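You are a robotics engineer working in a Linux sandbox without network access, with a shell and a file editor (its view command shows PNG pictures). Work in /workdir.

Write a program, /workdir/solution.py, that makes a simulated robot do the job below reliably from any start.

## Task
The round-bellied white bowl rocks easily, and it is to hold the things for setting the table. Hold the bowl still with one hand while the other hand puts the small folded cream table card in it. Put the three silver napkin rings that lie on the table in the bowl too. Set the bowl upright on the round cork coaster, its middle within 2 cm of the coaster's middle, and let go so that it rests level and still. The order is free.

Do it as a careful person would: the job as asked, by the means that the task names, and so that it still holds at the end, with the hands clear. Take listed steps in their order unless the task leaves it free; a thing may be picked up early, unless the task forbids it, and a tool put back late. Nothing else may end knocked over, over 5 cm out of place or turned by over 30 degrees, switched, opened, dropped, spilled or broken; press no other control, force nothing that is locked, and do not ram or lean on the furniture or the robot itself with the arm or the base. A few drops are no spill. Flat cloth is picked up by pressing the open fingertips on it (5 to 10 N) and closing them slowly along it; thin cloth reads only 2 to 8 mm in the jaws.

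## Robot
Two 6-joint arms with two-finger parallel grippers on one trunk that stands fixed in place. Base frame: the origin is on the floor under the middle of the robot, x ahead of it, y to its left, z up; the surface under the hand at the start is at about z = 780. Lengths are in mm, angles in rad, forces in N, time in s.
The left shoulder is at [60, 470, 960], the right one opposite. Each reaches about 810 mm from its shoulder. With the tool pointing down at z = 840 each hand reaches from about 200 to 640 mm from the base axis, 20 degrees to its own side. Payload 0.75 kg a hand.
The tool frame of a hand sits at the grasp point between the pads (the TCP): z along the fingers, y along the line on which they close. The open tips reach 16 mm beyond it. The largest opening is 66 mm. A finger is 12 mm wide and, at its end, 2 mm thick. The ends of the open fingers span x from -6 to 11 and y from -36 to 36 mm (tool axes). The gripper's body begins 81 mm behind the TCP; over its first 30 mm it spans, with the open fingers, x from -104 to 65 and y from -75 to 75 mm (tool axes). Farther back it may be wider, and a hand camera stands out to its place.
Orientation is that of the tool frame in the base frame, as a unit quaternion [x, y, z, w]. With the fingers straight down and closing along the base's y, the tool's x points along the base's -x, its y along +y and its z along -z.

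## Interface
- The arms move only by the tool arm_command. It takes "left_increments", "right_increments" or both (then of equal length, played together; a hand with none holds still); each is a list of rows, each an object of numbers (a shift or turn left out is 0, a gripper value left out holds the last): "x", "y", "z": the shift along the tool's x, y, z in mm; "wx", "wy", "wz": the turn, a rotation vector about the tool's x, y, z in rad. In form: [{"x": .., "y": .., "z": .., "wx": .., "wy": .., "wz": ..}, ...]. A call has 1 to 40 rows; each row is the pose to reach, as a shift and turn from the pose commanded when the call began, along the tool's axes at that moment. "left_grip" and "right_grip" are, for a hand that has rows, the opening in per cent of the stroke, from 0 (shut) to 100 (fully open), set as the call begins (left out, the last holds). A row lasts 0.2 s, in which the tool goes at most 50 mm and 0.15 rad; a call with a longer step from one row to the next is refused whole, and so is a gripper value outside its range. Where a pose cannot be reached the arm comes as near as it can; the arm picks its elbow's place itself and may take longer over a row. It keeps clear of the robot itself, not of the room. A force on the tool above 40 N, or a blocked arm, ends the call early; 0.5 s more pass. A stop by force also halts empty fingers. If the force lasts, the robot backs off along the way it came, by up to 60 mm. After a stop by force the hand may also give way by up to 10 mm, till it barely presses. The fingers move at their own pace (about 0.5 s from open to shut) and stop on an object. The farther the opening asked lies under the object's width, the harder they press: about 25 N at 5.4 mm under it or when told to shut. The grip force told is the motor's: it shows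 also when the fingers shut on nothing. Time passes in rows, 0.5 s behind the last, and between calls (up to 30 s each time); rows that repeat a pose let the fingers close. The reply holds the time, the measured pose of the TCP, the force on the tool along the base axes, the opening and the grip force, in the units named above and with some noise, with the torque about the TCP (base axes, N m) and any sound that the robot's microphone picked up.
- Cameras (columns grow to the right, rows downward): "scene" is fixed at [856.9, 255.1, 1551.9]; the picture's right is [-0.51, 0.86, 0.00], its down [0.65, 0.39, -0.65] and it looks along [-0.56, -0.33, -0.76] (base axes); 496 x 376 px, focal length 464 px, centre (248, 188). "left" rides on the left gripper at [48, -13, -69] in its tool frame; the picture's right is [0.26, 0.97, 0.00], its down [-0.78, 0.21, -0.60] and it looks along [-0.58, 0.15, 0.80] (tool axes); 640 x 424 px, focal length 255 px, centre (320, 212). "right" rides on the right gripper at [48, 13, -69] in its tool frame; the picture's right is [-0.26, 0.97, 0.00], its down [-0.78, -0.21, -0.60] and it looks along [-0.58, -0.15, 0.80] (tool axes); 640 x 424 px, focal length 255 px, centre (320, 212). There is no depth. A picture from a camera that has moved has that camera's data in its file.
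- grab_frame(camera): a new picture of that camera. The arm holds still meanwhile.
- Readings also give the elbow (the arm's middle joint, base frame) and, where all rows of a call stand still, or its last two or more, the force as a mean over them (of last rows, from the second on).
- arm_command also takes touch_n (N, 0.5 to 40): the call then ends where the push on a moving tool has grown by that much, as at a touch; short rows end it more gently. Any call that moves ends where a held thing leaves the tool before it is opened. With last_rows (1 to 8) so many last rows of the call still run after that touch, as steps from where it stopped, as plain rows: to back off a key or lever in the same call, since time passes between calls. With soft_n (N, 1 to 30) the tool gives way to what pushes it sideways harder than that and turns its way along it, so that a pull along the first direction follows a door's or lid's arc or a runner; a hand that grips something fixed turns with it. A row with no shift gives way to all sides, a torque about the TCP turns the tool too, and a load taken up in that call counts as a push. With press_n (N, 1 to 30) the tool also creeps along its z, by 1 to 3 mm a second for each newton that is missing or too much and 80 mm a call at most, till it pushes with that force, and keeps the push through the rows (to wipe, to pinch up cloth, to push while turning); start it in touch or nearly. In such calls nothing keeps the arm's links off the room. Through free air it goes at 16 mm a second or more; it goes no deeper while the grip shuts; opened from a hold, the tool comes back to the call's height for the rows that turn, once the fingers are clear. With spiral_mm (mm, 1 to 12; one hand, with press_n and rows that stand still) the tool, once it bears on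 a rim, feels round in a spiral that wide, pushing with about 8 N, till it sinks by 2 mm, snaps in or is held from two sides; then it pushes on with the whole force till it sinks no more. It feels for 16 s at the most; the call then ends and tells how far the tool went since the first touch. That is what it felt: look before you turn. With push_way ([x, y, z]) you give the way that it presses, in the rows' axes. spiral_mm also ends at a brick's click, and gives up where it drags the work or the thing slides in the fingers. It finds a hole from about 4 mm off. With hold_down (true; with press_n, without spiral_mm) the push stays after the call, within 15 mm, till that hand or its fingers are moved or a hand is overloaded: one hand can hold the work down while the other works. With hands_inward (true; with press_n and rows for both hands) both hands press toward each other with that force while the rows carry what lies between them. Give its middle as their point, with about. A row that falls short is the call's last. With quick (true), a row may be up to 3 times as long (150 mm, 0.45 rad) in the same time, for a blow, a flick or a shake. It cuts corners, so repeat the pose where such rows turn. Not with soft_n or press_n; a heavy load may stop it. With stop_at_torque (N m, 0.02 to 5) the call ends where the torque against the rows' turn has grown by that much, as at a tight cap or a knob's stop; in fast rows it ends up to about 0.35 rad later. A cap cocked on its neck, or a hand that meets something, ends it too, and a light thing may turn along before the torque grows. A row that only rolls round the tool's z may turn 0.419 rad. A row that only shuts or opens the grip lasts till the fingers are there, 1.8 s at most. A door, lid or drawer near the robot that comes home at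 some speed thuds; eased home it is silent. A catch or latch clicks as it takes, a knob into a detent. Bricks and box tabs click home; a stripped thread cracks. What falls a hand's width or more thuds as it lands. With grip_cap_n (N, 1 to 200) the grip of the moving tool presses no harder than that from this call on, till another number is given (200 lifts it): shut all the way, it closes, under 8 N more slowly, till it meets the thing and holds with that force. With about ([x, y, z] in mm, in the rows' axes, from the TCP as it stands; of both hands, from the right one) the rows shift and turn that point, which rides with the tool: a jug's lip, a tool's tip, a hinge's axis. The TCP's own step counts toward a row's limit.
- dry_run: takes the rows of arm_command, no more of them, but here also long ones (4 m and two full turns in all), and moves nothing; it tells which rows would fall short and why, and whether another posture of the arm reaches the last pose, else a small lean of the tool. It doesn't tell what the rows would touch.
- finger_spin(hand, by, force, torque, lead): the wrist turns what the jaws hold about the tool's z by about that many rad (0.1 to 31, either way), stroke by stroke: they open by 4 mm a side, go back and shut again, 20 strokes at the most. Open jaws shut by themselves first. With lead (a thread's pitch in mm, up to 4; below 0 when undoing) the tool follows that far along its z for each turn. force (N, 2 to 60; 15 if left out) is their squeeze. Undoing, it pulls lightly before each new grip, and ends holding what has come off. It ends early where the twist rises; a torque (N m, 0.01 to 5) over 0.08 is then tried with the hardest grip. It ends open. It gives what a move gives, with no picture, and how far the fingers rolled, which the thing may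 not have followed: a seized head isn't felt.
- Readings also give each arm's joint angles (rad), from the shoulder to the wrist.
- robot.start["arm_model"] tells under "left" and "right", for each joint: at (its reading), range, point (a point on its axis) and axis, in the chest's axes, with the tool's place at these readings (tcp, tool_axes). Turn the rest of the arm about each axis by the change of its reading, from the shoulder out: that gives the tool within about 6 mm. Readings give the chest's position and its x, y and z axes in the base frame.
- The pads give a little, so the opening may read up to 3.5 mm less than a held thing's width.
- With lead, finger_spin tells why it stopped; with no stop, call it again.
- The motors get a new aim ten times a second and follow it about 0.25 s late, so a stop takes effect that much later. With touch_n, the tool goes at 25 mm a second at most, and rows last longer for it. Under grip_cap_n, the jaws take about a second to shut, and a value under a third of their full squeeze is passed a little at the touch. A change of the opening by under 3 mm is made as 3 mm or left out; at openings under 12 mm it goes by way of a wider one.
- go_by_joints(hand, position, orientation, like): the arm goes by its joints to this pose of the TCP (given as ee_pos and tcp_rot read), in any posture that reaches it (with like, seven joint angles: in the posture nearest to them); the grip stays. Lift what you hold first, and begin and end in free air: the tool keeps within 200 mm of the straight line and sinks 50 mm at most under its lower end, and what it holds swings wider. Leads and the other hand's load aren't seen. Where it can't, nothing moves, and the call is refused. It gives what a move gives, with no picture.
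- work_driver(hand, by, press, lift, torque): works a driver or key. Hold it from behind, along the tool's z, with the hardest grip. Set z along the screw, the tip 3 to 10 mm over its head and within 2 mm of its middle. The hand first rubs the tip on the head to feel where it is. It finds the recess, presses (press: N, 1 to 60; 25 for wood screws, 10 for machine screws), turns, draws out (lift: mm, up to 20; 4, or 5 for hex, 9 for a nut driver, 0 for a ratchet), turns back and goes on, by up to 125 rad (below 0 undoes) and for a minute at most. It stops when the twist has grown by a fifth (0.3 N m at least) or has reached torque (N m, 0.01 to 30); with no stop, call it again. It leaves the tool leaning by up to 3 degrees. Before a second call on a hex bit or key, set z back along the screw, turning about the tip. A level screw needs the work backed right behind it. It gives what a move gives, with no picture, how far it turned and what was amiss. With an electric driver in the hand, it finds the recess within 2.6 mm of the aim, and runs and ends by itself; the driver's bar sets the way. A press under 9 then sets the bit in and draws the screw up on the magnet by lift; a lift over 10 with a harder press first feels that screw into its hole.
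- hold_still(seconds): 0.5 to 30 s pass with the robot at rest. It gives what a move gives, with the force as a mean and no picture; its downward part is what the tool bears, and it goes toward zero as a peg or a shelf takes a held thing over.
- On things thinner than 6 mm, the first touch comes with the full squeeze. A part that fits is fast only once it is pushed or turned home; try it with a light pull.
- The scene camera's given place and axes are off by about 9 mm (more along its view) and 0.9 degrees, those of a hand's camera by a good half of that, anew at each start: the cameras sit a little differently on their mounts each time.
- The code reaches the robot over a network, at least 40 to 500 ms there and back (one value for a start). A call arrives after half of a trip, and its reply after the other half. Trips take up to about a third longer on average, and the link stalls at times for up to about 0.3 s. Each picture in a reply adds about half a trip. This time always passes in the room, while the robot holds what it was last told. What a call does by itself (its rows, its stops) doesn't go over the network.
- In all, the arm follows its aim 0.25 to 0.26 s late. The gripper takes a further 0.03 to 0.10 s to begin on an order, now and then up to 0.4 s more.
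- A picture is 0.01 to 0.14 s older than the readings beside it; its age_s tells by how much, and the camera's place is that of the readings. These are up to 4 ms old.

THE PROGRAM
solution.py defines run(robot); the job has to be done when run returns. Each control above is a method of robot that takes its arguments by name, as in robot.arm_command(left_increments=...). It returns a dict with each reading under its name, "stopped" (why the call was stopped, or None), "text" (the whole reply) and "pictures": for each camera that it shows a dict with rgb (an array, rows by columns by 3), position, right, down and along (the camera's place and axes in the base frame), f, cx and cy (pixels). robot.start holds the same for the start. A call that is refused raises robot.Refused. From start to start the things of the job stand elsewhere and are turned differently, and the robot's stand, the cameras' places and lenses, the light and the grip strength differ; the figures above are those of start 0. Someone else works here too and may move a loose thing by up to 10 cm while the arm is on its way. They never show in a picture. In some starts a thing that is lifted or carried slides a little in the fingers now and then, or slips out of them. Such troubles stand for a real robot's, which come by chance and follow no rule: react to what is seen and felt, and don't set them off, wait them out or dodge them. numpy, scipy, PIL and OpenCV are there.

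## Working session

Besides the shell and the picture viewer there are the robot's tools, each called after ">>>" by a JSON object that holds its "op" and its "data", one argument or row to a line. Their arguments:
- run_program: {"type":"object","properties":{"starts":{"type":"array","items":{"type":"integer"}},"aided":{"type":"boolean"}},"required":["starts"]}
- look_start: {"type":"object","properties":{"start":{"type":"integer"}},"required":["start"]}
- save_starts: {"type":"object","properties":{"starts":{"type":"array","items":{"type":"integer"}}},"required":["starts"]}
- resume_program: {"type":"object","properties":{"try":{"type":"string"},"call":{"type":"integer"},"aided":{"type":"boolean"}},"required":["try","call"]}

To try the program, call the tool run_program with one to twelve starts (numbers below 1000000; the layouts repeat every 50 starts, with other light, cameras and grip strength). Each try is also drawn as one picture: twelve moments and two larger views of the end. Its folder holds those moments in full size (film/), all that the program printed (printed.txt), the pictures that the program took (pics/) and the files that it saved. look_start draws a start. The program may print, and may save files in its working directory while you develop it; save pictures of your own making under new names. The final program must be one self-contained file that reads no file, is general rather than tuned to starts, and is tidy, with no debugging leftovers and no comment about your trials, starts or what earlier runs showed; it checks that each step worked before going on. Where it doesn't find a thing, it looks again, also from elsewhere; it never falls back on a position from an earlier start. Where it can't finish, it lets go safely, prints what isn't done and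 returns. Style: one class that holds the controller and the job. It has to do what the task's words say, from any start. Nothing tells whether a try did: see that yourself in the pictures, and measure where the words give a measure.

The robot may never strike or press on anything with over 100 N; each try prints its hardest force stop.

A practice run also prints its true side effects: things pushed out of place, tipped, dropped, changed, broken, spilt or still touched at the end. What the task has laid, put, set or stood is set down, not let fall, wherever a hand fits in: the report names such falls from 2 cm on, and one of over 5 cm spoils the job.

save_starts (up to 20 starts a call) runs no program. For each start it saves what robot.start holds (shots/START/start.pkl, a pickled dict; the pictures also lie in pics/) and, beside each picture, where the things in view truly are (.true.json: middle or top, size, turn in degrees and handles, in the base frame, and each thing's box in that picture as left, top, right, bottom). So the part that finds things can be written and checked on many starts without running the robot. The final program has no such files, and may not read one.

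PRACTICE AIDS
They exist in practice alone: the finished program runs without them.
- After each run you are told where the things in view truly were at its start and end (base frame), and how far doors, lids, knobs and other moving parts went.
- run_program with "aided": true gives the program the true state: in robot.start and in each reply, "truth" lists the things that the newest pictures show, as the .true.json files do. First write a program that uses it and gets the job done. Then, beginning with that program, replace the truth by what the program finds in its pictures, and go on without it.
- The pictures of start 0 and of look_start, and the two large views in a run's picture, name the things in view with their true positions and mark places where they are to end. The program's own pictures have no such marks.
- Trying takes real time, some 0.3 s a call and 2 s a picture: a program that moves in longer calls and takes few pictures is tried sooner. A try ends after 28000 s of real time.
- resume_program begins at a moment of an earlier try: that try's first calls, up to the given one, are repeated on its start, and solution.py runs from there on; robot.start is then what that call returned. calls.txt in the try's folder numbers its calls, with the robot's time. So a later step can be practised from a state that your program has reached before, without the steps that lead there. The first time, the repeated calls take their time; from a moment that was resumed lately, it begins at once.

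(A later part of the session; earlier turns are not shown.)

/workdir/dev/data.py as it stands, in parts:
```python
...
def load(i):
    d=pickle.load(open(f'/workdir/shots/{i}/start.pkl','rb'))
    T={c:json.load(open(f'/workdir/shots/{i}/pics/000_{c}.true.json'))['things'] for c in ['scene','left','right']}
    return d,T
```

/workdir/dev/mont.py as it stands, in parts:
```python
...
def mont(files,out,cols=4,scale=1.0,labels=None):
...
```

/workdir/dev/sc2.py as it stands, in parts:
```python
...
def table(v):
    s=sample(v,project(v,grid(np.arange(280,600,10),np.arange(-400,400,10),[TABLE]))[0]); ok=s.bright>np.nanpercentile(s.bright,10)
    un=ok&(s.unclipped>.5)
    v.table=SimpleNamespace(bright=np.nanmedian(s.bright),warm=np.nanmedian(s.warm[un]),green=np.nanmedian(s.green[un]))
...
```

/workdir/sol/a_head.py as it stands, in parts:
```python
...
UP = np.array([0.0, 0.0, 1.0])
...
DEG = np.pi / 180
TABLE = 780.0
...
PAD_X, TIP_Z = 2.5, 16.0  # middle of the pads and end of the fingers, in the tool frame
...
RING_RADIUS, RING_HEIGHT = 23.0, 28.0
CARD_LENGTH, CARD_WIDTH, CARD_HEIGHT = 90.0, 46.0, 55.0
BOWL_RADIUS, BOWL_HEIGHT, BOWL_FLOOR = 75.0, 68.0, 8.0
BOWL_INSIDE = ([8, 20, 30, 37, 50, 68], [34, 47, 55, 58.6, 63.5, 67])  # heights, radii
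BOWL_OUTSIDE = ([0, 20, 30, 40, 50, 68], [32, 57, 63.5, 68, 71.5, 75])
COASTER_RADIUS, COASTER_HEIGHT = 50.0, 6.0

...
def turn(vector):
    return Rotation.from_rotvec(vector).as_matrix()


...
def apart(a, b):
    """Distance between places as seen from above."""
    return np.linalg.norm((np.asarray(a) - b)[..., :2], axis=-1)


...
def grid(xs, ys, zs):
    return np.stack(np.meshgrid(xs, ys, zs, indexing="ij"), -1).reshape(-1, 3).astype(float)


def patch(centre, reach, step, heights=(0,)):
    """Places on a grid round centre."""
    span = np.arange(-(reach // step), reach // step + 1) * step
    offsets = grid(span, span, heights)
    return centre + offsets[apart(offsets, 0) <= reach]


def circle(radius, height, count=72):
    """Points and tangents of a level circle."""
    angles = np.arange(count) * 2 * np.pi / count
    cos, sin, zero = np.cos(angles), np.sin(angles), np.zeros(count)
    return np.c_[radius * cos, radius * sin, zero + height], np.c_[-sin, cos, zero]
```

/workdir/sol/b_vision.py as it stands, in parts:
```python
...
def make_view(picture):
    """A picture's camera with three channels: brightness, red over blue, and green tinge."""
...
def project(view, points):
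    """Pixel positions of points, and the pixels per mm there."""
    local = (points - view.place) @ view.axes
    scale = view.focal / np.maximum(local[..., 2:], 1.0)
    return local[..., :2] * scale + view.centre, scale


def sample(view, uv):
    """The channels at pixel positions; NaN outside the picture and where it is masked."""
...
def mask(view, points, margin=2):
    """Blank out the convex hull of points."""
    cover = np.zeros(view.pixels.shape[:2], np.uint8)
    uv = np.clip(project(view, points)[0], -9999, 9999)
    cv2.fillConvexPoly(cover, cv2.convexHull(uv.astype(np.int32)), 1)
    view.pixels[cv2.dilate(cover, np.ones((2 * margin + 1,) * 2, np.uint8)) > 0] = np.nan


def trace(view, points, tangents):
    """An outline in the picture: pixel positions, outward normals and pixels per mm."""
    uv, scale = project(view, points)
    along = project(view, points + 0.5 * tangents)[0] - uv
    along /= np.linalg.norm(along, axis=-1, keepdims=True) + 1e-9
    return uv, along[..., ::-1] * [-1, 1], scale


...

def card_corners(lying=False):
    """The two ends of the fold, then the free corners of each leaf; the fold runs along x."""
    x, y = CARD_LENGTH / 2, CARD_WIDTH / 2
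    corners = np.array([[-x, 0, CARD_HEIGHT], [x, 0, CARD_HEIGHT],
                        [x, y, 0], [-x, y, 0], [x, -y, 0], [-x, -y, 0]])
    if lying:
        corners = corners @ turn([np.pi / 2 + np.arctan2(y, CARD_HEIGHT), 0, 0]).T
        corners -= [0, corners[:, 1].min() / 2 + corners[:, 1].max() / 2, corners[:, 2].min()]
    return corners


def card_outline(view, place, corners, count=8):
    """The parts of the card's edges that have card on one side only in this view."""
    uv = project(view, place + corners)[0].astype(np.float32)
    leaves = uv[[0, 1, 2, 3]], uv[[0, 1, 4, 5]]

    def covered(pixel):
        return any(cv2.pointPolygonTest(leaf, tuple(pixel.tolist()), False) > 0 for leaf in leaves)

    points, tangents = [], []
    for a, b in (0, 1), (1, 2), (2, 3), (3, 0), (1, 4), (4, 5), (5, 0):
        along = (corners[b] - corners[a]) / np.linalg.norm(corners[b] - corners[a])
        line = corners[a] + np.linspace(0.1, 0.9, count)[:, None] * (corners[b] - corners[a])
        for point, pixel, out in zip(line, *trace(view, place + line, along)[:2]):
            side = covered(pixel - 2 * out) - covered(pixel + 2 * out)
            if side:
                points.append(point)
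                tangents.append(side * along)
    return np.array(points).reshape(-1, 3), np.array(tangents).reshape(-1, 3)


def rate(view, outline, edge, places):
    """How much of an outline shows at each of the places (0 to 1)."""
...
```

```bash
cd /workdir; cat runs/015_start17/solution.py | tail -150; cat dev/sc2.py dev/sc4.py dev/sc3.py dev/data.py dev/st.py dev/show.py dev/mont.py
```

```text
def ring_resp(v,uv,n,sc):
    d=np.maximum(2.,1.7*sc)[...,None]*n
    return np.minimum(samp(v.warm,uv+d),samp(v.warm,uv-d))-(2*samp(v.warm,uv)+samp(v.warm,uv+d*.3)+samp(v.warm,uv-d*.3))/4
def bowl_resp(v,uv,n,sc):
    o=samp(v.warm,uv+1.5*n)-samp(v.warm,uv-1.5*n)
    return o*(samp(v.lum,uv-2*n)>4.3)*(samp(v.lum,uv+3*n)>3.9)
def search(v,P,T,c,resp,rad,step,dzs=(-12,-6,0,6,12)):
    best=[]
    g=np.arange(-rad,rad+.1,step); G=np.stack(np.meshgrid(g,g,dzs),-1).reshape(-1,3)
    X=c+G[:,None]+P; uv=proj(v,X); t=proj(v,X+.5*T)-uv; t/=np.linalg.norm(t,axis=2)[...,None]; n=np.stack([-t[...,1],t[...,0]],-1)
    sc=v.f/((X-v.pos)@v.A[:,2])
    r=np.clip(np.nan_to_num(resp(v,uv,n,sc)),0,.1).mean(1)
    return c+G[r.argmax()]
import cv2
from types import SimpleNamespace as NS
from scipy.ndimage import map_coordinates
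np.set_printoptions(precision=1,suppress=True,linewidth=200)
UP=np.array([0,0,1.])
def unit(a): return np.array([np.cos(a),np.sin(a),0])
def finger_model(o):
    P=[];T=[]
    for s in(-1,1):
        y=o/2+.1
        for p0,d,ts,sg in [((8.34,s*(y+2.2),15.84),(.208,s*.419,-1),np.linspace(3,30,10),s),((8.34,s*y,15.84),(-1,0,0),[3,5,7],-s),((-1.41,s*y,15.84),(-.349,s*.094,-1),np.linspace(3,30,10),-s)]:
            for t in ts: P.append(np.array(p0)+t*np.array(d)); T.append(sg*np.array(d))
    return np.array(P),np.array(T)
def finger_resp(v,uv,n,sc): return samp(v.lum,uv-1.2*n)-samp(v.lum,uv+1.2*n)
def card_model(v,c,R):
    V=np.array([[-45,0,55],[45,0,55],[45,23,0],[-45,23,0],[45,-23,0],[-45,-23,0.]])
    q=proj(v,V@R.T+c).astype(np.float32); P=[];T=[]
    ins=lambda u:any(cv2.pointPolygonTest(q[list(k)],(float(u[0]),float(u[1])),False)>0 for k in[(0,1,2,3),(0,1,4,5)])
    for a,b in[(0,1),(1,2),(2,3),(3,0),(1,4),(4,5),(5,0)]:
        t=V[b]-V[a]; t/=np.linalg.norm(t); d=q[b]-q[a]; n=np.array([-d[1],d[0]])/(np.linalg.norm(d)+1e-6)
        for s in np.linspace(.08,.92,10):
            X=V[a]+s*(V[b]-V[a]); u=proj(v,X@R.T+c); k=int(ins(u+2*n))-int(ins(u-2*n))
            if k: P.append(X);T.append(k*t)
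    return np.array(P),np.array(T)
def card_resp(v,uv,n,sc): return 2*(samp(v.green,uv+1.5*n)-samp(v.green,uv-1.5*n))
class Exp(Bot):
    verbose=False
    def __init__(s,robot):
        super().__init__(robot); s.mount={}
        if 'left_ee_pos' not in s.r: s.r=robot.hold_still(seconds=.5)
        s.mount={}; s.lean={h:np.zeros(3) for h in SH}
        for h in SH:
            p,R=pose(s.r,h); v=mkview((s.r if h in s.r['pictures'] else robot.grab_frame(camera=h))['pictures'][h],(p,R)); P,T=finger_model(s.r[h+'_opening'])
            c=search(v,P@R.T,T@R.T,p,lambda *a:finger_resp(*a)*.2,12,1.,np.arange(-12,13,2))
            c,R2,q,_=fit(v,P,T,c,R,finger_resp,np.array([6,6,6,.008,.008,.008]),[8,5,3,2],thr=.1)
            D=R.T@R@R2.T@R; s.mount[h]=np.r_[R2.T@(v.pos-c)-R.T@(v.pos-p),Rot.from_matrix(R2.T@R).as_rotvec()]; pass
    def now(s,h):
        p,R=pose(s.r,h); return p,rot(s.lean[h])@R
    def mv(s,h,p,R,grip=None,step=35,fb=False,extra=1,**kw):
        p0,R0=s.cmd[h]; R=rot(-s.lean[h])@R; p=np.array(p,float)
        if fb: pm,Rm=pose(s.r,h); p=p+p0-pm; R=R0@Rm.T@R
        w=Rot.from_matrix(R0.T@R).as_rotvec(); n=int(max(1,np.ceil(np.linalg.norm(p-p0)/step),np.ceil(np.linalg.norm(w)/.1)))
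        rows=[]
        for i in range(n+extra):
            t=min(1,(i+1)/n); Rt=R0@rot(w*t); pt=(1-t)*(p0-200*R0[:,2])+t*(p-200*R[:,2])+200*Rt[:,2]
            rows.append(dict(zip(['x','y','z','wx','wy','wz'],map(float,np.r_[R0.T@(pt-p0),w*t]))))
        a={h+'_increments':rows}
        if grip is not None: a[h+'_grip']=grip
        s.r=s.robot.arm_command(**a,**kw); s.cmd[h]=(p,R)
        bad=[l for l in s.r['text'].split('\n') if not l.startswith(('left_','right_','clock','chest')) and 'allow' not in l and 'so far' not in l]
        if bad or s.r['stopped']: print('NOTE',s.r['stopped'],bad)
        if s.r['stopped'] or 'out of reach' in s.r['text']: s.cmd[h]=pose(s.r,h)
    def grip(s,h,g,**kw):
        s.r=s.robot.arm_command(**{h+'_increments':[{}]*4,h+'_grip':g},**kw); print('  grip',h,g,s.r[h+'_opening'],s.r[h+'_gripper_force'],s.r[h+'_contact_force'],s.r['stopped'],[l for l in s.r['text'].split('\n') if not l.startswith(('left_','right_','clock','chest')) and 'allow' not in l and 'so far' not in l])
    def view(s,h,tag=''):
        g=s.shot(h,tag); p,R=pose(s.r,h); v=mkview(g['pictures'][h],(p,R),s.mount[h]); L=rot(s.lean[h]); v.pos=p+L@(v.pos-p); v.A=L@v.A; s.truth=g['truth']; return v
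    def look(s,h,kind,c,yaw=0,upd=True):
        v=s.view(h,kind); p,_=pose(s.r,h); R0=Rz(yaw)
        if kind=='card': P,T=card_model(v,c,R0); resp=card_resp
        else: P,T=circle(21 if kind=='ring' else 74.5); resp=ring_resp if kind=='ring' else bowl_resp
        c1=search(v,P[::2]@R0.T,T[::2]@R0.T,c,resp,24,1.5)
        if kind=='card': P,T=card_model(v,c1,R0)
        k=.02 if kind=='ring' else .05
        c2,R2,q,uv=fit(v,P,T,c1,R0,resp,np.array([20,20,20,k,k,.1 if kind=='card' else .001]),[8,6,4,3,2],thr=.02)
        w=np.cross(R2[:,2],UP)
        if upd: s.lean[h]=s.lean[h]+w; c2=p+rot(w)@(c2-p)
        if s.verbose or q<.4: print('  look',h,kind,f'q{q:.2f}','c',c2,'d',c2-c,'w',np.degrees(w),'lean',np.degrees(s.lean[h]))
        return c2,np.arctan2(R2[1,0],R2[0,0])
    def state(s,tag):
        t=s.shot('scene',tag)['truth']; b=[x for x in t if x['name']=='cereal bowl'][0]; bc=np.array(b['centre'])
        print(tag,'bowl',bc,'tilt',b['tilt'],[(x['name'][-4:],(np.array(x['centre'])-bc*[1,1,0]).tolist(),x['tilt'],x['foot_top_z']) for x in t if x['name'] in('napkin ring','table card') and np.linalg.norm((np.array(x['centre'])-bc)[:2])<90]); return t
    def rimpose(s,c,phi,tilt,depth):
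        u=unit(phi); R=Rz(phi+np.pi/2)@Rot.from_euler('x',tilt).as_matrix()@down()
        return c+73*u+R[:,2]*(depth-16)-2.5*R[:,0],R
    def take_bowl(s,c,phi,tilt=np.radians(14),depth=26):
        h='right'; g,R=s.rimpose(c,phi,tilt,depth)
        s.mv(h,g-130*R[:,2],R,grip=70); s.mv(h,g-80*R[:,2],R)
        c,_=s.look(h,'bowl',c); g,R=s.rimpose(c,phi,tilt,depth)
        s.mv(h,g-40*R[:,2],R,fb=True,step=15)
        c,_=s.look(h,'bowl',c); g,R=s.rimpose(c,phi,tilt,depth)
        s.mv(h,g,R,fb=True,step=12); print('  at',s.now(h)[0]-g)
        s.grip(h,0); s.state('gripped'); c2,_=s.look(h,'bowl',c,upd=False)
        return c,g,R
    def take_ring(s,h,c,R):
        c=np.array(c)+[0,0,14]; off=lambda c:c+2*UP-2.5*R[:,0]
        s.mv(h,off(c)+130*UP,R,grip=100); s.mv(h,off(c)+70*UP,R)
        c,_=s.look(h,'ring',c); s.mv(h,off(c)+30*UP,R,fb=True,step=15)
        c,_=s.look(h,'ring',c); s.mv(h,off(c),R,fb=True,step=10); print('  at',s.now(h)[0]-off(c))
        s.grip(h,0); p,Rn=s.now(h); held=Rn.T@(c-28*UP-p); held[1]=0
        s.mv(h,p+130*UP,R); print('  lifted',s.r[h+'_opening']); return held
    def take_card(s,t,tilt=0,depth=20,g=0,**kw):
        h='left'; c=np.array(t['centre'])*[1,1,0]+780*UP; yaw=np.radians((t['yaw']+90+50)%180-90-50)
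        off=lambda c:c+(55+16-depth)*UP-2.5*R[:,0]; R=down(yaw,tilt)
        s.mv(h,off(c)+130*UP,R,grip=70); s.mv(h,off(c)+80*UP,R)
        c,yaw=s.look(h,'card',c,yaw); R=down(yaw,tilt); s.mv(h,off(c)+40*UP,R,fb=True,step=15)
        c,yaw=s.look(h,'card',c,yaw); R=down(yaw,tilt); s.mv(h,off(c),R,fb=True,step=10); print('  at',s.now(h)[0]-off(c))
        s.grip(h,g,**kw); p,Rn=s.now(h); held=Rn.T@(c-p); held[1]=0; s.view(h,'card held')
        s.mv(h,p+100*UP,R,step=20); print('  lifted',s.r[h+'_opening']); s.view(h,'card lifted'); print([x for x in s.truth if 'card' in x['name']],s.now(h)[0]); return held
    def bowl(s,t): return np.array([x for x in t if x['name']=='cereal bowl'][0]['centre'])+[0,0,33]
def run(robot):
    b=Exp(robot); b.mount['right']=np.array([-2,-3,-1.9,0,0,0]); b.mount['left']=np.array([3,3.3,-4.3,0,0,0])
    try: job(b,dict(truth=b.state('start')))
    finally: b.save()
def near(s,h,name,p=None):
    s.view(h,'over'); p=s.now(h)[0] if p is None else p
    return min([np.array(x['centre']) for x in s.truth if name in x['name']],key=lambda c:np.linalg.norm(c-p))
def job(s,r):
    bc=s.bowl(r['truth'])*[1,1,0]; h='left'; psi=np.radians(-61); n=psi+np.pi/2
    rings=sorted([np.array(t['centre']) for t in truth(r,'napkin ring')],key=lambda c:np.linalg.norm((c-bc)[:2])); t=truth(r,'table card')[0]
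    for k,c in enumerate(rings[1:]):
        for _ in range(2):
            R=natural('left',c,np.radians(5)); s.mv(h,c+150*UP,R,grip=100); c=near(s,h,'ring',c); R=natural('left',c,np.radians(5))
            held=s.take_ring('left',c,R)+[0,0,-14]
            if s.r['left_opening']>30: break
        bc=s.bowl(s.state('pre'))*[1,1,0]
        a=n+np.radians([46,-50][k]); ty=a-[np.pi,0][k]
        R2=rot(np.radians(10)*np.cross(-UP,unit(psi)))@down(ty)
        s.mv(h,bc+39*unit(a)+900*UP-R2@held,R2)
        for rr,z in [(39,860),(38,836),(30,821)]:
            c=near(s,h,'ring'); s.mv(h,s.now(h)[0]+bc+rr*unit(a)+z*UP-c,R2,fb=True,step=6)
        s.state('low'); s.grip(h,78)
        s.mv(h,s.now(h)[0]+100*UP-15*unit(a),R2,step=15); s.state('ring done'); s.view(h,'after')
    s.mv(h,[330,200,960],down(-.5))
    s.take_bowl(bc+847*UP,psi)
    c=np.array(t['centre'])*[1,1,0]+780*UP; yaw=np.radians((t['yaw']+140)%180-140); tilt=np.radians(20)
    off=lambda c:c+(55+16-28)*UP-20*unit(yaw); R=down(yaw,tilt)
    s.mv(h,off(c)+80*UP,R,grip=70)
    c,yaw=s.look(h,'card',c,yaw); R=down(yaw,tilt); s.mv(h,off(c)+40*UP,R,fb=True,step=15)
    c,yaw=s.look(h,'card',c,yaw); R=down(yaw,tilt); s.mv(h,off(c),R,fb=True,step=10)
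    s.grip(h,0,grip_cap_n=3); p,Rn=s.now(h); held=Rn.T@(c+27.5*UP-p); held[1]=0
    s.mv(h,p+90*UP,R,step=20); R=rot(np.radians(50)*np.cross(UP,unit(n)))@down(psi,tilt)
    bc=s.bowl(s.state('pre'))*[1,1,0]; tgt=bc-12*unit(n)
    s.mv(h,tgt-70*unit(psi)+900*UP-R@held,R,step=20)
    for o,z in ((-30,895),(-8,872),(0,856)):
        c=near(s,h,'card'); s.mv(h,s.now(h)[0]+tgt+z*UP+o*unit(psi)-c,R,fb=True,step=10)
    s.state('low'); s.view('right','after'); s.view(h,'after'); s.grip(h,50,grip_cap_n=200); s.state('released')
    s.mv(h,s.now(h)[0]-110*R[:,2],R,step=15); s.view(h,'after'); s.state('after')
import sys; sys.path.insert(0,'/workdir/dev')
from data import load
from st import things
from mont import mont
import time
exec(open('/workdir/sol/a_head.py').read()+open('/workdir/sol/b_vision.py').read())
STARTS=list(range(40))+list(range(50,90))
def table(v):
    s=sample(v,project(v,grid(np.arange(280,600,10),np.arange(-400,400,10),[TABLE]))[0]); ok=s.bright>np.nanpercentile(s.bright,10)
    un=ok&(s.unclipped>.5)
    v.table=SimpleNamespace(bright=np.nanmedian(s.bright),warm=np.nanmedian(s.warm[un]),green=np.nanmedian(s.green[un]))
def peaks(G,s,n,gap):
    out=[]; s=s.copy()
    for k in range(n):
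        j=s.argmax(); out.append((G[j],s[j])); s[apart(G,G[j])<gap]=-1
    return out
if __name__=='__main__':
  res={k:[] for k in('bowl','coaster','ring')}; t0=time.time()
  for i in STARTS:
    d,T=load(i); t=things(i); v=make_view(d['pictures']['scene']); table(v)
    for k,ol,e,G,n,gap,tr in(('bowl',circle(75,66,48),bowl_edge,grid(np.arange(220,660,4),np.arange(-520,220,4),[TABLE]),1,60,[t['bowl']]),
        ('coaster',circle(50,6,36),coaster_edge,grid(np.arange(210,680,4),np.arange(-600,0,4),[TABLE]),1,60,[t['coaster']]),
        ('ring',circle(21.5,28,20),far_ring_edge,grid(np.arange(210,700,2.5),np.arange(-300,470,2.5),[TABLE]),3,36,t['rings'])):
        pk=peaks(G,rate(v,ol,e,G),n+2,gap); good=[];bad=[0]
        for x in tr:
            m=[(s,np.linalg.norm(c[:2]-x)) for c,s in pk if np.linalg.norm(c[:2]-x)<50]; good.append(m[0] if m else (0,99))
        bad+=[s for c,s in pk if min(np.linalg.norm(c[:2]-x) for x in tr)>=50]
        res[k].append((i,min(g[0] for g in good),max(bad),max(g[1] for g in good)))
  for k,r in res.items():
    r=np.array(r); print(k,'true pct',np.percentile(r[:,1],[0,5,50]).round(2),'false',np.percentile(r[:,2],[50,95,100]).round(2),'err',np.percentile(r[:,3],[50,95,100]).round(0),'tight',[(int(a),round(b,2),round(c,2)) for a,b,c,_ in r.tolist() if b<c+.1])
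  print((time.time()-t0)/80)
exec(open('/workdir/dev/sc2.py').read().split("if __name__")[0])
def seek_card(v,G,yaws):
    best=np.zeros(len(G)); by=np.zeros(len(G))
    for y in yaws:
        s=rate(v,card_outline(v,G.mean(0),card_corners()@turn(y*UP).T,5),card_edge,G); by[s>best]=y; best=np.maximum(best,s)
    return best,by
res=[];t0=time.time(); ims=[]
for i in STARTS:
    d,T=load(i); t=things(i); v=make_view(d['pictures']['scene']); table(v)
    G=grid(np.arange(220,660,4),np.arange(-520,220,4),[TABLE]); b=G[rate(v,circle(75,66,48),bowl_edge,G).argmax()]
    G=grid(np.arange(200,600,3.5),np.arange(-200,370,3.5),[TABLE]); G=G[apart(G,b)>90]
    G=G[like_paper(v,sample(v,project(v,G[:,None]+[[0,0,45],[0,0,35],[0,0,50]])[0])).any(1)]
    s,y=seek_card(v,G,np.arange(0,180,10)*DEG); pk=peaks(G,s,3,70)
    m=[(c,q) for c,q in pk if apart(c[:2],t['card'])<55]; bad=max([0]+[q for c,q in pk if apart(c[:2],t['card'])>=55])
    ye=abs(wrap(2*(y[np.where(apart(G,m[0][0])==0)[0][0]]-t['yaw']))/2/DEG) if m else 99
    res.append((i,m[0][1] if m else 0,bad,ye,len(G)))
r=np.array(res); print('true pct',np.percentile(r[:,1],[0,5,50]).round(2),'false',np.percentile(r[:,2],[50,95,100]).round(2),'yaw err',np.percentile(r[:,3],[50,90,100]).round(0),'tight',[(int(a),round(b,2),round(c,2),round(y)) for a,b,c,y,_ in r.tolist() if b<c+.1 or y>15],r[:,4].mean(),(time.time()-t0)/80)
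exec(open('/workdir/dev/sc2.py').read().split("if __name__")[0])
ims=[]; S=eval(sys.argv[1])
for i in S:
    d,T=load(i); t=things(i); v=make_view(d['pictures']['scene']); table(v); im=d['pictures']['scene']['rgb'][:,:,::-1].copy()
    for k,ol,e,G,n,gap,tr in(('bowl',circle(75,66,48),bowl_edge,grid(np.arange(220,660,4),np.arange(-520,220,4),[TABLE]),1,60,[t['bowl']]),
        ('coaster',circle(50,6,36),coaster_edge,grid(np.arange(210,680,4),np.arange(-600,0,4),[TABLE]),1,60,[t['coaster']]),
        ('ring',circle(21.5,28,20),far_ring_edge,grid(np.arange(210,700,2.5),np.arange(-300,470,2.5),[TABLE]),5,36,t['rings'])):
        for c,s in peaks(G,rate(v,ol,e,G),n,gap):
            uv=project(v,c+ol[0])[0]; cv2.polylines(im,[uv.astype(np.int32)],True,(0,255,0),1); cv2.putText(im,f'{s:.2f}',tuple(uv.max(0).astype(int)),0,.4,(255,0,0))
    ims.append(im)
mont(ims,'dev/m.png',3,1.,S)
import json,pickle,numpy as np
def load(i):
    d=pickle.load(open(f'/workdir/shots/{i}/start.pkl','rb'))
    T={c:json.load(open(f'/workdir/shots/{i}/pics/000_{c}.true.json'))['things'] for c in ['scene','left','right']}
    return d,T
import sys; sys.path.insert(0,'/workdir/dev')
from data import load
import numpy as np,cv2
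from mont import mont
def things(i):
    d,T=load(i); t=T['scene']
    g=lambda n:[x for x in t if x['name']==n]
    co=g('coaster')[0]
    return dict(bowl=np.array(g('cereal bowl')[0]['centre'][:2]),card=np.array(g('table card')[0]['centre'][:2]),yaw=np.radians(g('table card')[0]['yaw']),rings=[np.array(x['centre'][:2]) for x in g('napkin ring')],coaster=np.array(co.get('top',co.get('centre'))[:2]))
if __name__=='__main__':
    L=np.array([60,470]);R=np.array([60,-470]); out=[]
    G=np.stack(np.meshgrid(np.arange(315,500,5),np.arange(-250,150,5)),-1).reshape(-1,2)
    for i in range(40):
        t=things(i); u=np.array([np.cos(t['yaw']),np.sin(t['yaw'])]); d=t['card']-L
        ok=np.ones(len(G),bool)
        for r in t['rings']: ok&=np.linalg.norm(G-r,axis=1)>125
        q=G-t['card']; ok&=np.hypot(np.maximum(abs(q@u)-45,0),np.maximum(abs(q@[-u[1],u[0]])-23,0))>100
        c=np.maximum(np.linalg.norm(G-L,axis=1),np.linalg.norm(G-R,axis=1)-30)+1e4*~ok; s=G[c.argmin()]
        out.append(f"{i}: card d{np.linalg.norm(d):.0f} a{np.degrees(np.arccos(abs(d@u)/np.linalg.norm(d))):.0f} spot {s} L{np.linalg.norm(s-L):.0f} rings "+' '.join(f"{min(np.linalg.norm(r-L),np.linalg.norm(r-R)):.0f}" for r in t['rings']))
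    for a,b in zip(out[:20],out[20:]): print(a.ljust(62),b)
    ims=[]
    for i in (0,5,9,17):
        d,T=load(i); p=d['pictures']['scene']; im=cv2.convertScaleAbs(p['rgb'][:,:,::-1],alpha=1.8); A=np.array([p['right'],p['down'],p['along']])
        for x,z,col in((185,890,(0,255,0)),(150,850,(0,0,255)),(185,850,(255,0,0))):
            P=(np.array([[-150,-560,z],[x,-560,z],[x,560,z]])-p['position'])@A.T; uv=P[:,:2]/P[:,2:]*p['f']+[p['cx'],p['cy']]
            cv2.polylines(im,[uv.astype(np.int32)],False,col,1)
        ims.append(im); print(p['position'])
    mont(ims,'dev/m.png',2,1.3)
import sys,pickle; sys.path.insert(0,'/workdir/dev')
from mont import mont
L=pickle.load(open(sys.argv[1],'rb'))
idx=eval(sys.argv[2]) if len(sys.argv)>2 else range(len(L))
mont([L[i]['pic']['rgb'][:,:,::-1].copy() for i in idx],'/workdir/dev/m.png',int(sys.argv[3]) if len(sys.argv)>3 else 5,float(sys.argv[4]) if len(sys.argv)>4 else 0.55,[f"{i} {L[i]['tag']}" for i in idx])
import sys, numpy as np, cv2
def mont(files,out,cols=4,scale=1.0,labels=None):
    ims=[cv2.imread(f) if isinstance(f,str) else f for f in files]
    ims=[cv2.resize(i,None,fx=scale,fy=scale,interpolation=cv2.INTER_AREA if scale<1 else cv2.INTER_CUBIC) for i in ims]
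    h=max(i.shape[0] for i in ims); w=max(i.shape[1] for i in ims)
    rows=(len(ims)+cols-1)//cols
    M=np.zeros((rows*h,cols*w,3),np.uint8)
    for k,i in enumerate(ims):
        i=i.copy()
        if labels: cv2.putText(i,str(labels[k]),(4,16),0,0.55,(0,255,255),2)
        M[k//cols*h:k//cols*h+i.shape[0],k%cols*w:k%cols*w+i.shape[1]]=i
    cv2.imwrite(out,M)
```

```bash
cd /workdir; python dev/show.py runs/015_start17/log.pkl "range(0,40,2)" 5 0.55; python -c "
import pickle
L=pickle.load(open('runs/015_start17/log.pkl','rb')); print(len(L)); print(L[3]['truth']); print(L[3]['r']['text'])"; cat runs/015_start17/calls.txt | head -5; ls runs/015_start17 runs/015_start17/film
```

```text
37
[{'name': 'cereal bowl', 'centre': [341.0, -23.0, 814.0], 'size': [150.0, 148.0, 68.0], 'yaw': -143.0, 'tilt': 0, 'foot_top_z': [780.0, 848.0]}, {'name': 'table card', 'centre': [324.0, 93.0, 808.0], 'size': [90.0, 46.0, 55.0], 'yaw': 155.0, 'tilt': 0, 'foot_top_z': [780.0, 835.0], 'handles': [[324.0, 93.0, 828.0]]}, {'name': 'bowl', 'top': [341.0, -23.0, 788.0], 'size': [54.0, 54.0], 'yaw': -143.0}, {'name': 'napkin ring', 'centre': [335.0, -21.0, 802.0], 'size': [46.0, 46.0, 28.0], 'yaw': 70.0, 'tilt': 0, 'foot_top_z': [788.0, 816.0]}, {'name': 'napkin ring', 'centre': [300.0, 205.0, 794.0], 'size': [46.0, 46.0, 28.0], 'yaw': 5.0, 'tilt': 0, 'foot_top_z': [780.0, 808.0]}, {'name': 'napkin ring', 'centre': [483.0, 207.0, 794.0], 'size': [46.0, 46.0, 28.0], 'yaw': 69.0, 'tilt': 0, 'foot_top_z': [780.0, 808.0]}, {'name': 'coaster', 'top': [405.0, -415.0, 786.0], 'size': [80.0, 80.0], 'yaw': -105.0}, {'name': 'coaster', 'centre': [405.0, -415.0, 783.0], 'size': [100.0, 100.0, 6.0], 'yaw': -105.0, 'tilt': 0, 'foot_top_z': [780.0, 786.0]}, {'name': 'medium white pumpkin', 'centre': [645.0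, 415.0, 833.0], 'size': [107.0, 112.0, 106.0], 'yaw': -172.0, 'tilt': 0, 'foot_top_z': [780.0, 886.0]}, {'name': 'dark carved bookend', 'centre': [739.0, 124.0, 878.0], 'size': [183.0, 278.0, 196.0], 'yaw': -180.0, 'tilt': 0, 'foot_top_z': [780.0, 976.0]}]
clock: 76.2
left_ee_pos: [306.0, 204.5, 839.7]
left_tcp_rot: [0.407, 0.912, -0.019, 0.037]
left_contact_force: [0.8, -2.6, 5.6]
left_wrist_torque: [0.31, 0.36, 0.08]
left_opening: 66.0
left_gripper_force: 0.0
left_joint angles: [0.82, 0.218, 0.0, 2.087, 0.009, 0.754, -0.028]
left_elbow: [144.0, 380.1, 1240.0]
right_ee_pos: [298.0, -399.6, 993.7]
right_tcp_rot: [-0.003, 1.0, 0.003, -0.008]
right_contact_force: [2.5, 1.1, -2.4]
right_wrist_torque: [0.04, 0.01, 0.03]
right_opening: 26.5
right_gripper_force: 0.2
right_joint angles: [0.279, -0.33, 0.0, 2.135, 0.01, 1.351, 0.271]
right_elbow: [20.9, -480.9, 1262.8]
left joints allow a turn about the tool's z of: [2.967, -2.967]
chest position: [0.0, 0.1, 960.0]
chest axes: [[1.0, 0.0, 0.0], [0.0, 1.0, 0.0], [0.0, 0.0, 1.0]]
1 0.5 s grab_frame
2 3.0 s arm_command
3 5.6 s arm_command
4 7.1 s arm_command
5 7.6 s grab_frame
runs/015_start17:
calls.txt
film
film.png
log.pkl
pics
printed.txt
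solution.py

runs/015_start17/film:
00_63s.png
01_74s.png
02_84s.png
03_96s.png
04_102s.png
05_116s.png
06_133s.png
07_147s.png
08_164s.png
09_179s.png
10_186s.png
11_191s.pngTraceback (most recent call last):
  File "/workdir/dev/show.py", line 5, in <module>
    mont([L[i]['pic']['rgb'][:,:,::-1].copy() for i in idx],'/workdir/dev/m.png',int(sys.argv[3]) if len(sys.argv)>3 else 5,float(sys.argv[4]) if len(sys.argv)>4 else 0.55,[f"{i} {L[i]['tag']}" for i in idx])
          ~^^^
IndexError: list index out of range
```

View /workdir/dev/m.png

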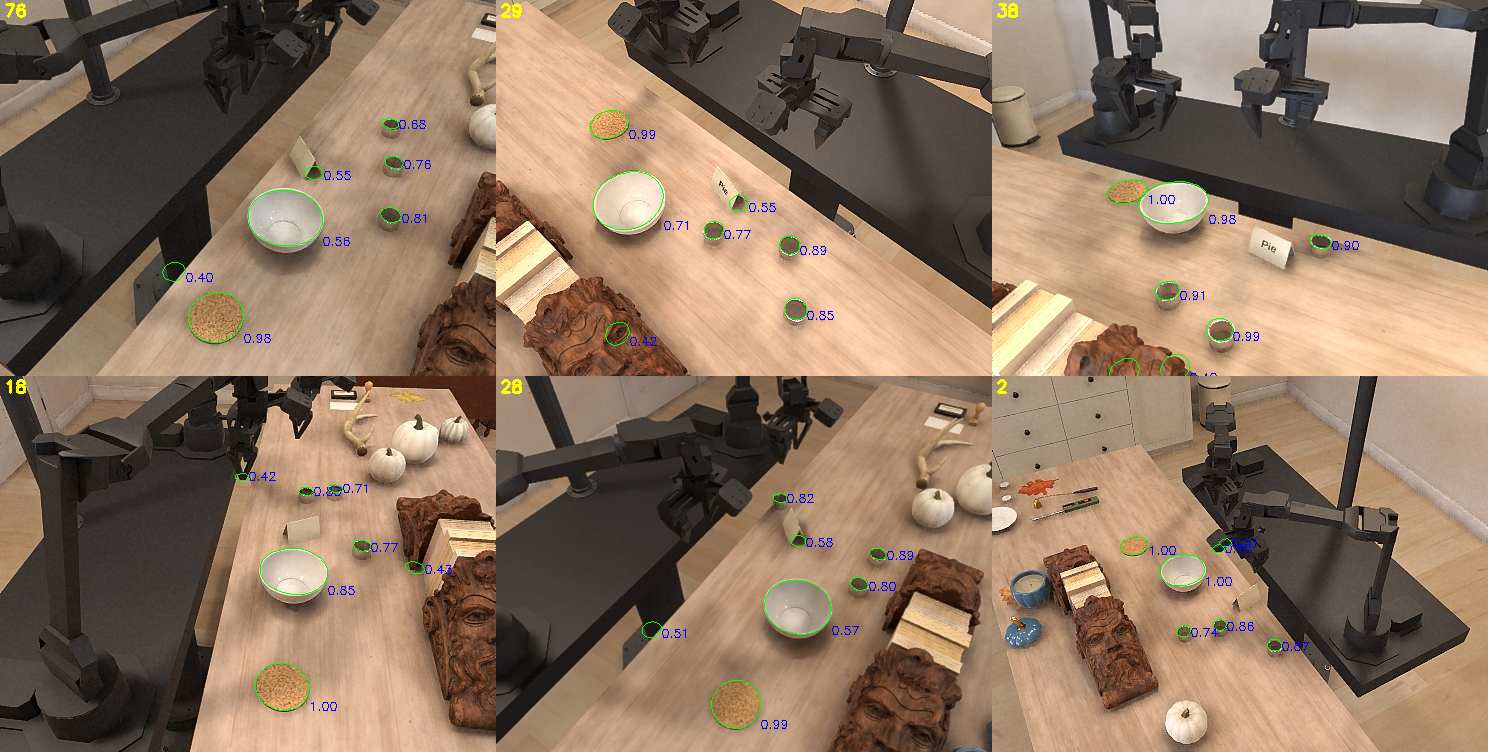

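View /workdir/start0/pics/000_scene.png

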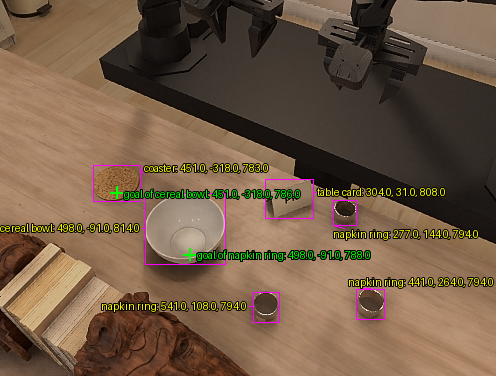

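```bash
cd /workdir; python -c "
import pickle
L=pickle.load(open('runs/015_start17/log.pkl','rb')); print([(i,l['cam'][0],l['tag']) for i,l in enumerate(L)])"; python dev/show.py runs/015_start17/log.pkl "[1,2,3,6,7,10,14,18,21,22,23,25,26,27,29,30,32,33,35,36]" 5 0.55
```

```text
[(0, 's', 'start'), (1, 'l', 'over'), (2, 'l', 'ring'), (3, 'l', 'ring'), (4, 's', 'pre'), (5, 'l', 'over'), (6, 'l', 'over'), (7, 'l', 'over'), (8, 's', 'low'), (9, 's', 'ring done'), (10, 'l', 'after'), (11, 'l', 'over'), (12, 'l', 'ring'), (13, 'l', 'ring'), (14, 's', 'pre'), (15, 'l', 'over'), (16, 'l', 'over'), (17, 'l', 'over'), (18, 's', 'low'), (19, 's', 'ring done'), (20, 'l', 'after'), (21, 'r', 'bowl'), (22, 'r', 'bowl'), (23, 's', 'gripped'), (24, 'r', 'bowl'), (25, 'l', 'card'), (26, 'l', 'card'), (27, 's', 'pre'), (28, 'l', 'over'), (29, 'l', 'over'), (30, 'l', 'over'), (31, 's', 'low'), (32, 'r', 'after'), (33, 'l', 'after'), (34, 's', 'released'), (35, 'l', 'after'), (36, 's', 'after')]
```

View /workdir/dev/m.png

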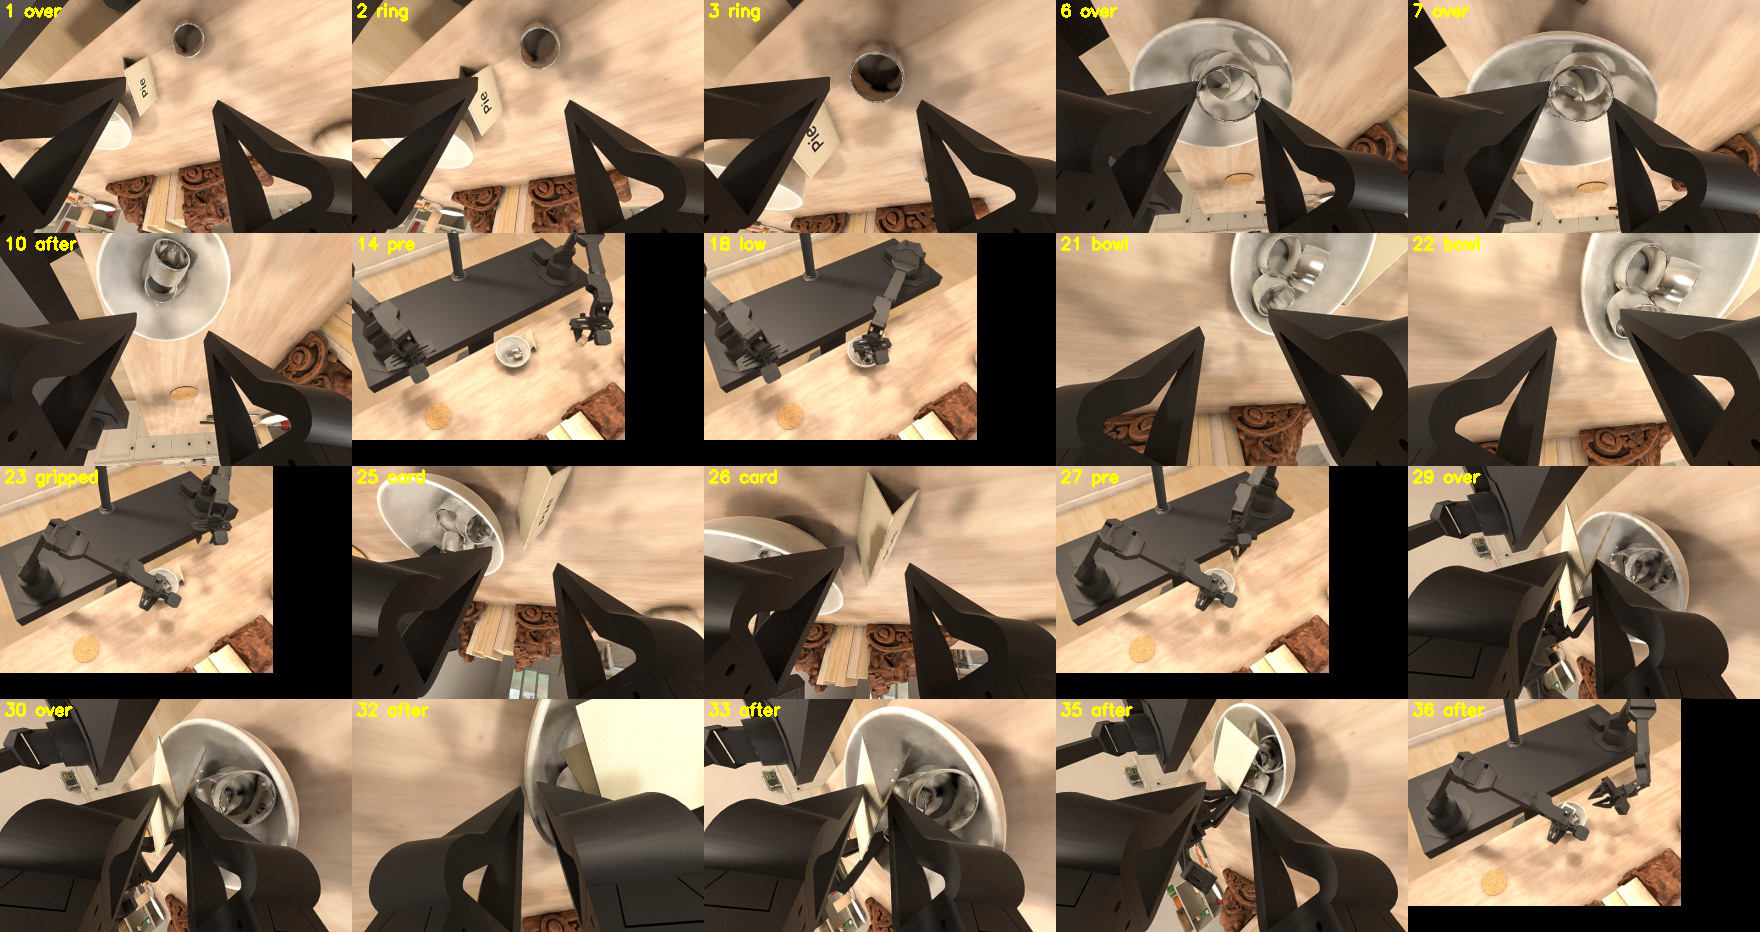

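```bash
cd /workdir
python - <<'E'
import re
s=open('sol/a_head.py').read()
s=s.replace('''BOWL_INSIDE = ([8, 20, 30, 37, 50, 68], [34, 47, 55, 58.6, 63.5, 67])  # heights, radii
BOWL_OUTSIDE = ([0, 20, 30, 40, 50, 68], [32, 57, 63.5, 68, 71.5, 75])
''','''BOWL_PROFILE = (32, 0), (57, 20), (68, 40), (75, 68)  # radius and height
''')
open('sol/a_head.py','w').write(s)
E
cat > sol/b_shapes.py <<'E'


# ---------------------------------------------------------------- shapes

def make_thing(kind, place, yaw=0.0, lying=False):
    return SimpleNamespace(kind=kind, place=np.array(place, float), axes=turn(yaw * UP), lying=lying)


def card_corners(lying):
    """The two ends of the fold, then the free corners of each leaf; the fold runs along x."""
    x, y = CARD_LENGTH / 2, CARD_WIDTH / 2
    corners = np.array([[-x, 0, CARD_HEIGHT], [x, 0, CARD_HEIGHT],
                        [x, y, 0], [-x, y, 0], [x, -y, 0], [-x, -y, 0]])
    if lying:
        corners = corners @ turn([np.pi / 2 + np.arctan2(y, CARD_HEIGHT), 0, 0]).T
        corners -= [0, corners[:, 1].min() / 2 + corners[:, 1].max() / 2, corners[:, 2].min()]
    return corners


def body(thing):
    """Points on a thing's surface, in its own frame."""
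    if thing.kind == "card":
        corners = card_corners(thing.lying)
        return np.vstack([corners * [share, 1, 1] for share in (1, 0.5, 0)])
    profile = {"bowl": BOWL_PROFILE, "coaster": ((COASTER_RADIUS, 0), (COASTER_RADIUS, COASTER_HEIGHT)),
               "ring": ((RING_RADIUS, 0), (RING_RADIUS, RING_HEIGHT))}[thing.kind]
    points = np.vstack([circle(radius, height, 16)[0] for radius, height in profile])
    if thing.lying:
        points = (points - RING_HEIGHT / 2 * UP)[:, [2, 0, 1]] + RING_RADIUS * UP
    return points


def gap(thing, points):
    """How far points are from the box or cylinder round a thing."""
    local, shape = (points - thing.place) @ thing.axes, body(thing)
    if thing.kind == "card" or thing.lying:
        beyond = abs(local) - abs(shape).max(0)
    else:
        beyond = np.stack([apart(local, 0) - apart(shape, 0).max(), local[..., 2] - shape[:, 2].max()], -1)
    return np.linalg.norm(np.maximum(beyond, 0), axis=-1)


def finger_points(opening, side):
    """Corners of a finger's cross-sections from its tip to the rail, in the tool frame."""
    return np.array([[x, side * (opening / 2 + y), TIP_Z - d] for d in (0, 15, 30, 45, 60, 86)
                     for x in (8.3 + 0.21 * d, -1.4 - 0.35 * d) for y in (0, min(2.2 + 0.42 * d, 27))])


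def hand_points(opening):
    """Points on a hand's surface, in the tool frame."""
    rail = grid([-33, 0, 33], np.arange(-75, 76, 25), [-70, -100])
    camera = grid([45, 66], [-32, 0, 32], [-62, -82])
    motor = grid([-104, -77, -50], [-22, 22], [-92, -140])
    wrist = grid([-35, 35], [-40, 40], [-160, -230])
    return np.vstack([finger_points(opening, -1), finger_points(opening, 1), rail, camera, motor, wrist])


def finger_outline(opening):
    """The edges of both fingertips as the hand's camera sees them, in the tool frame."""
    points, tangents = [], []
    for side in (-1, 1):
        y = side * (opening / 2 + 0.1)
        for start, way, steps, sense in (
                ([8.34, y + 2.2 * side, 15.84], [0.208, 0.419 * side, -1], range(3, 31, 3), side),
                ([8.34, y, 15.84], [-1, 0, 0], (3, 5, 7), -side),
                ([-1.41, y, 15.84], [-0.349, 0.094 * side, -1], range(3, 31, 3), -side)):
            points += [start + step * np.array(way) for step in steps]
            tangents += [sense * np.array(way)] * len(steps)
    return np.array(points), np.array(tangents)
E
git mv 2>/dev/null; mv sol/b_vision.py sol/c_vision.py
python - <<'E'
s=open('/workdir/sol/c_vision.py').read()
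i=s.index('def card_corners'); j=s.index('def card_outline')
s=s[:i]+s[j:]
s=s.replace('''def trace(view, points, tangents):''','''def table_colour(view):
    """The channels' usual values on the bare table."""
    top = sample(view, project(view, grid(np.arange(270, 600, 8), np.arange(-440, 440, 8), [TABLE]))[0])
    wood = top.warm > np.nanpercentile(top.warm, 70) - 0.15
    clear = wood & (top.unclipped >= np.percentile(top.unclipped[wood], 95))
    return SimpleNamespace(bright=np.median(top.bright[wood]), warm=np.median(top.warm[clear]),
                           green=np.median(top.green[clear]))


def trace(view, points, tangents):''')
s+='''

def peaks(places, scores, count, spacing):
    """Indices of the best places, no two of them nearer than spacing."""
    scores, best = scores.copy(), []
    while len(best) < count and scores.max() > 0:
        best.append(scores.argmax())
        scores[apart(places, places[best[-1]]) < spacing] = 0
    return best


def refine(view, outline, edge, place, slack):
    """Shift and turn an outline onto the picture's edges; slack is the spread expected of both.

    Gives the new place, the turn, the share of the outline seen and the share of that which fits.
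    """
    points, tangents = outline
    middle = points.mean(0)
    change, slack = np.zeros(6), np.asarray(slack, float)

    def moved(by, local=points):
        return place + middle + by[:3] + (local - middle) @ turn(by[3:]).T

    for reach in (8, 6, 4, 3, 2):
        uv, out, scale = trace(view, moved(change), tangents @ turn(change[3:]).T)
        steps = np.arange(-reach, reach + 0.1, 0.5)
        fits = edge(view, uv[:, None] + steps[:, None] * out[:, None], out[:, None], scale[:, None])
        seen = np.isfinite(fits[:, len(steps) // 2])
        fits = np.nan_to_num(fits, nan=-1)
        best = fits.argmax(1)
        found = (fits.max(1) > 0.3) & (best > 0) & (best < len(steps) - 1)
        goals = uv + steps[best, None] * out
        for _ in range(3):
            now = project(view, moved(change))[0]
            errors = ((goals - now) * out).sum(1)
            slopes = np.stack([((project(view, moved(change + nudge))[0] - now) * out).sum(1) / nudge.sum()
                               for nudge in np.diag([0.1] * 3 + [0.001] * 3)], 1)
            weights = found / (1 + (errors / max(0.8, reach / 4)) ** 2) ** 2
            change += np.linalg.solve(slopes.T @ (slopes * weights[:, None]) + np.diag(slack ** -2),
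                                      slopes.T @ (weights * errors) - change / slack ** 2)
    good = np.clip(fits.max(1), 0, 1) * (found & (abs(errors) < 1.2))
    return SimpleNamespace(place=moved(change, np.zeros(3)), turn=turn(change[3:]), seen=seen.mean(),
                           quality=good.sum() / max(seen.sum(), 0.4 * len(seen)))
'''
open('/workdir/sol/c_vision.py','w').write(s)
E
cat > dev/logs.py <<'E'
import glob,pickle,sys,time,os
sys.path.insert(0,'/workdir/dev')
from mont import mont
exec(''.join(open(f).read() for f in sorted(glob.glob('/workdir/sol/[abc]_*.py'))))
np.set_printoptions(precision=1,suppress=True,linewidth=200)
KIND={'cereal bowl':'bowl','table card':'card','napkin ring':'ring','coaster':'coaster'}
def true_things(T):
    return [SimpleNamespace(**vars(make_thing(KIND[t['name']],[*t['centre'][:2],t['foot_top_z'][0]],t['yaw']*DEG*(t['name']=='table card'))),tilt=t['tilt']) for t in T if t['name'] in KIND and 'centre' in t]
def tool(l): h=l['cam']; return np.array(l['r'][h+'_ee_pos'],float),Rotation.from_quat(l['r'][h+'_tcp_rot']).as_matrix(),l['r'][h+'_opening']
def calib(l):
    p,R,o=tool(l); v=make_view(l['pic']); P,T=finger_outline(o); ol=(P@R.T,T@R.T)
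    G=patch(p,12,1,np.arange(-12,13,2)); c=G[rate(v,ol,finger_edge,G).argmax()]
    f=refine(v,ol,finger_edge,c,[6,6,6,.008,.008,.008])
    return v.axes.T@(f.turn.T@(v.place-f.place)+p-v.place), v.axes.T@f.turn.T@v.axes, f.quality
def hview(l,m):
    p,R,o=tool(l); v=make_view(l['pic']); v.place=v.place+v.axes@m[0]; v.axes=v.axes@m[1]
    for s in(-1,1): mask(v,p+finger_points(o,s)@R.T)
    v.table=table_colour(v); return v
def hand_logs(pat):
    for f in sorted(glob.glob(f'/workdir/runs/{pat}/log.pkl')):
        L=pickle.load(open(f,'rb')); M={}
        for h in('left','right'):
            c=[calib(l) for l in [l for l in L if l['cam']==h and tool(l)[2]>40][:3]]
            if c: M[h]=max(c,key=lambda m:m[2])
        for i,l in enumerate(L):
            if l['cam'] in M: yield f.split('/')[-2],i,l,M[l['cam']]
E
cat > dev/t1.py <<'E'
exec(open('/workdir/dev/logs.py').read())
ims=[];seen=set()
for run,i,l,m in hand_logs('0[01][45]*'):
    if (run,l['cam']) not in seen:
        seen.add((run,l['cam'])); print(run,l['cam'],m[0],round(m[2],2))
    if (run[:3]=='015' and i in(3,7,22,29,32)) or (run[:3]=='004' and i==4):
        v=hview(l,m); im=l['pic']['rgb'][:,:,::-1].copy(); k=np.isnan(v.pixels[...,0]); im[k]=im[k]//2+[100,0,0]; ims.append(im)
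mont(ims,'dev/m.png',4,.6)
E
python dev/t1.py
```

```text
004_start0 left [ 6.7 -2.   0.8] 1.0
004_start0 right [ 1.8 -2.3 -2.7] 1.0
004_start1 left [-1.4 -5.1 -8.8] 1.0
004_start1 right [-2.5  1.   3.3] 1.0
004_start17 left [ 4.3  0.8 -4.7] 1.0
004_start17 right [-2.4  3.5  0.3] 1.0
004_start24 left [-5.1  3.2  3.3] 1.0
004_start24 right [-1.7 -1.4 -4.5] 1.0
004_start4 left [-2.4  1.  -2.6] 1.0
004_start4 right [0.9 3.6 0.7] 1.0
004_start6 left [2.7 2.  3. ] 1.0
004_start6 right [-0.7  1.3 -5.6] 1.0
005_start5 right [ 2.6 -1.5  4.2] 1.0
014_start17 left [ 3.6  0.8 -5.3] 1.0
015_start17 left [ 3.7  0.9 -5.6] 0.99
015_start17 right [-2.6  3.4 -0.3] 1.0
```

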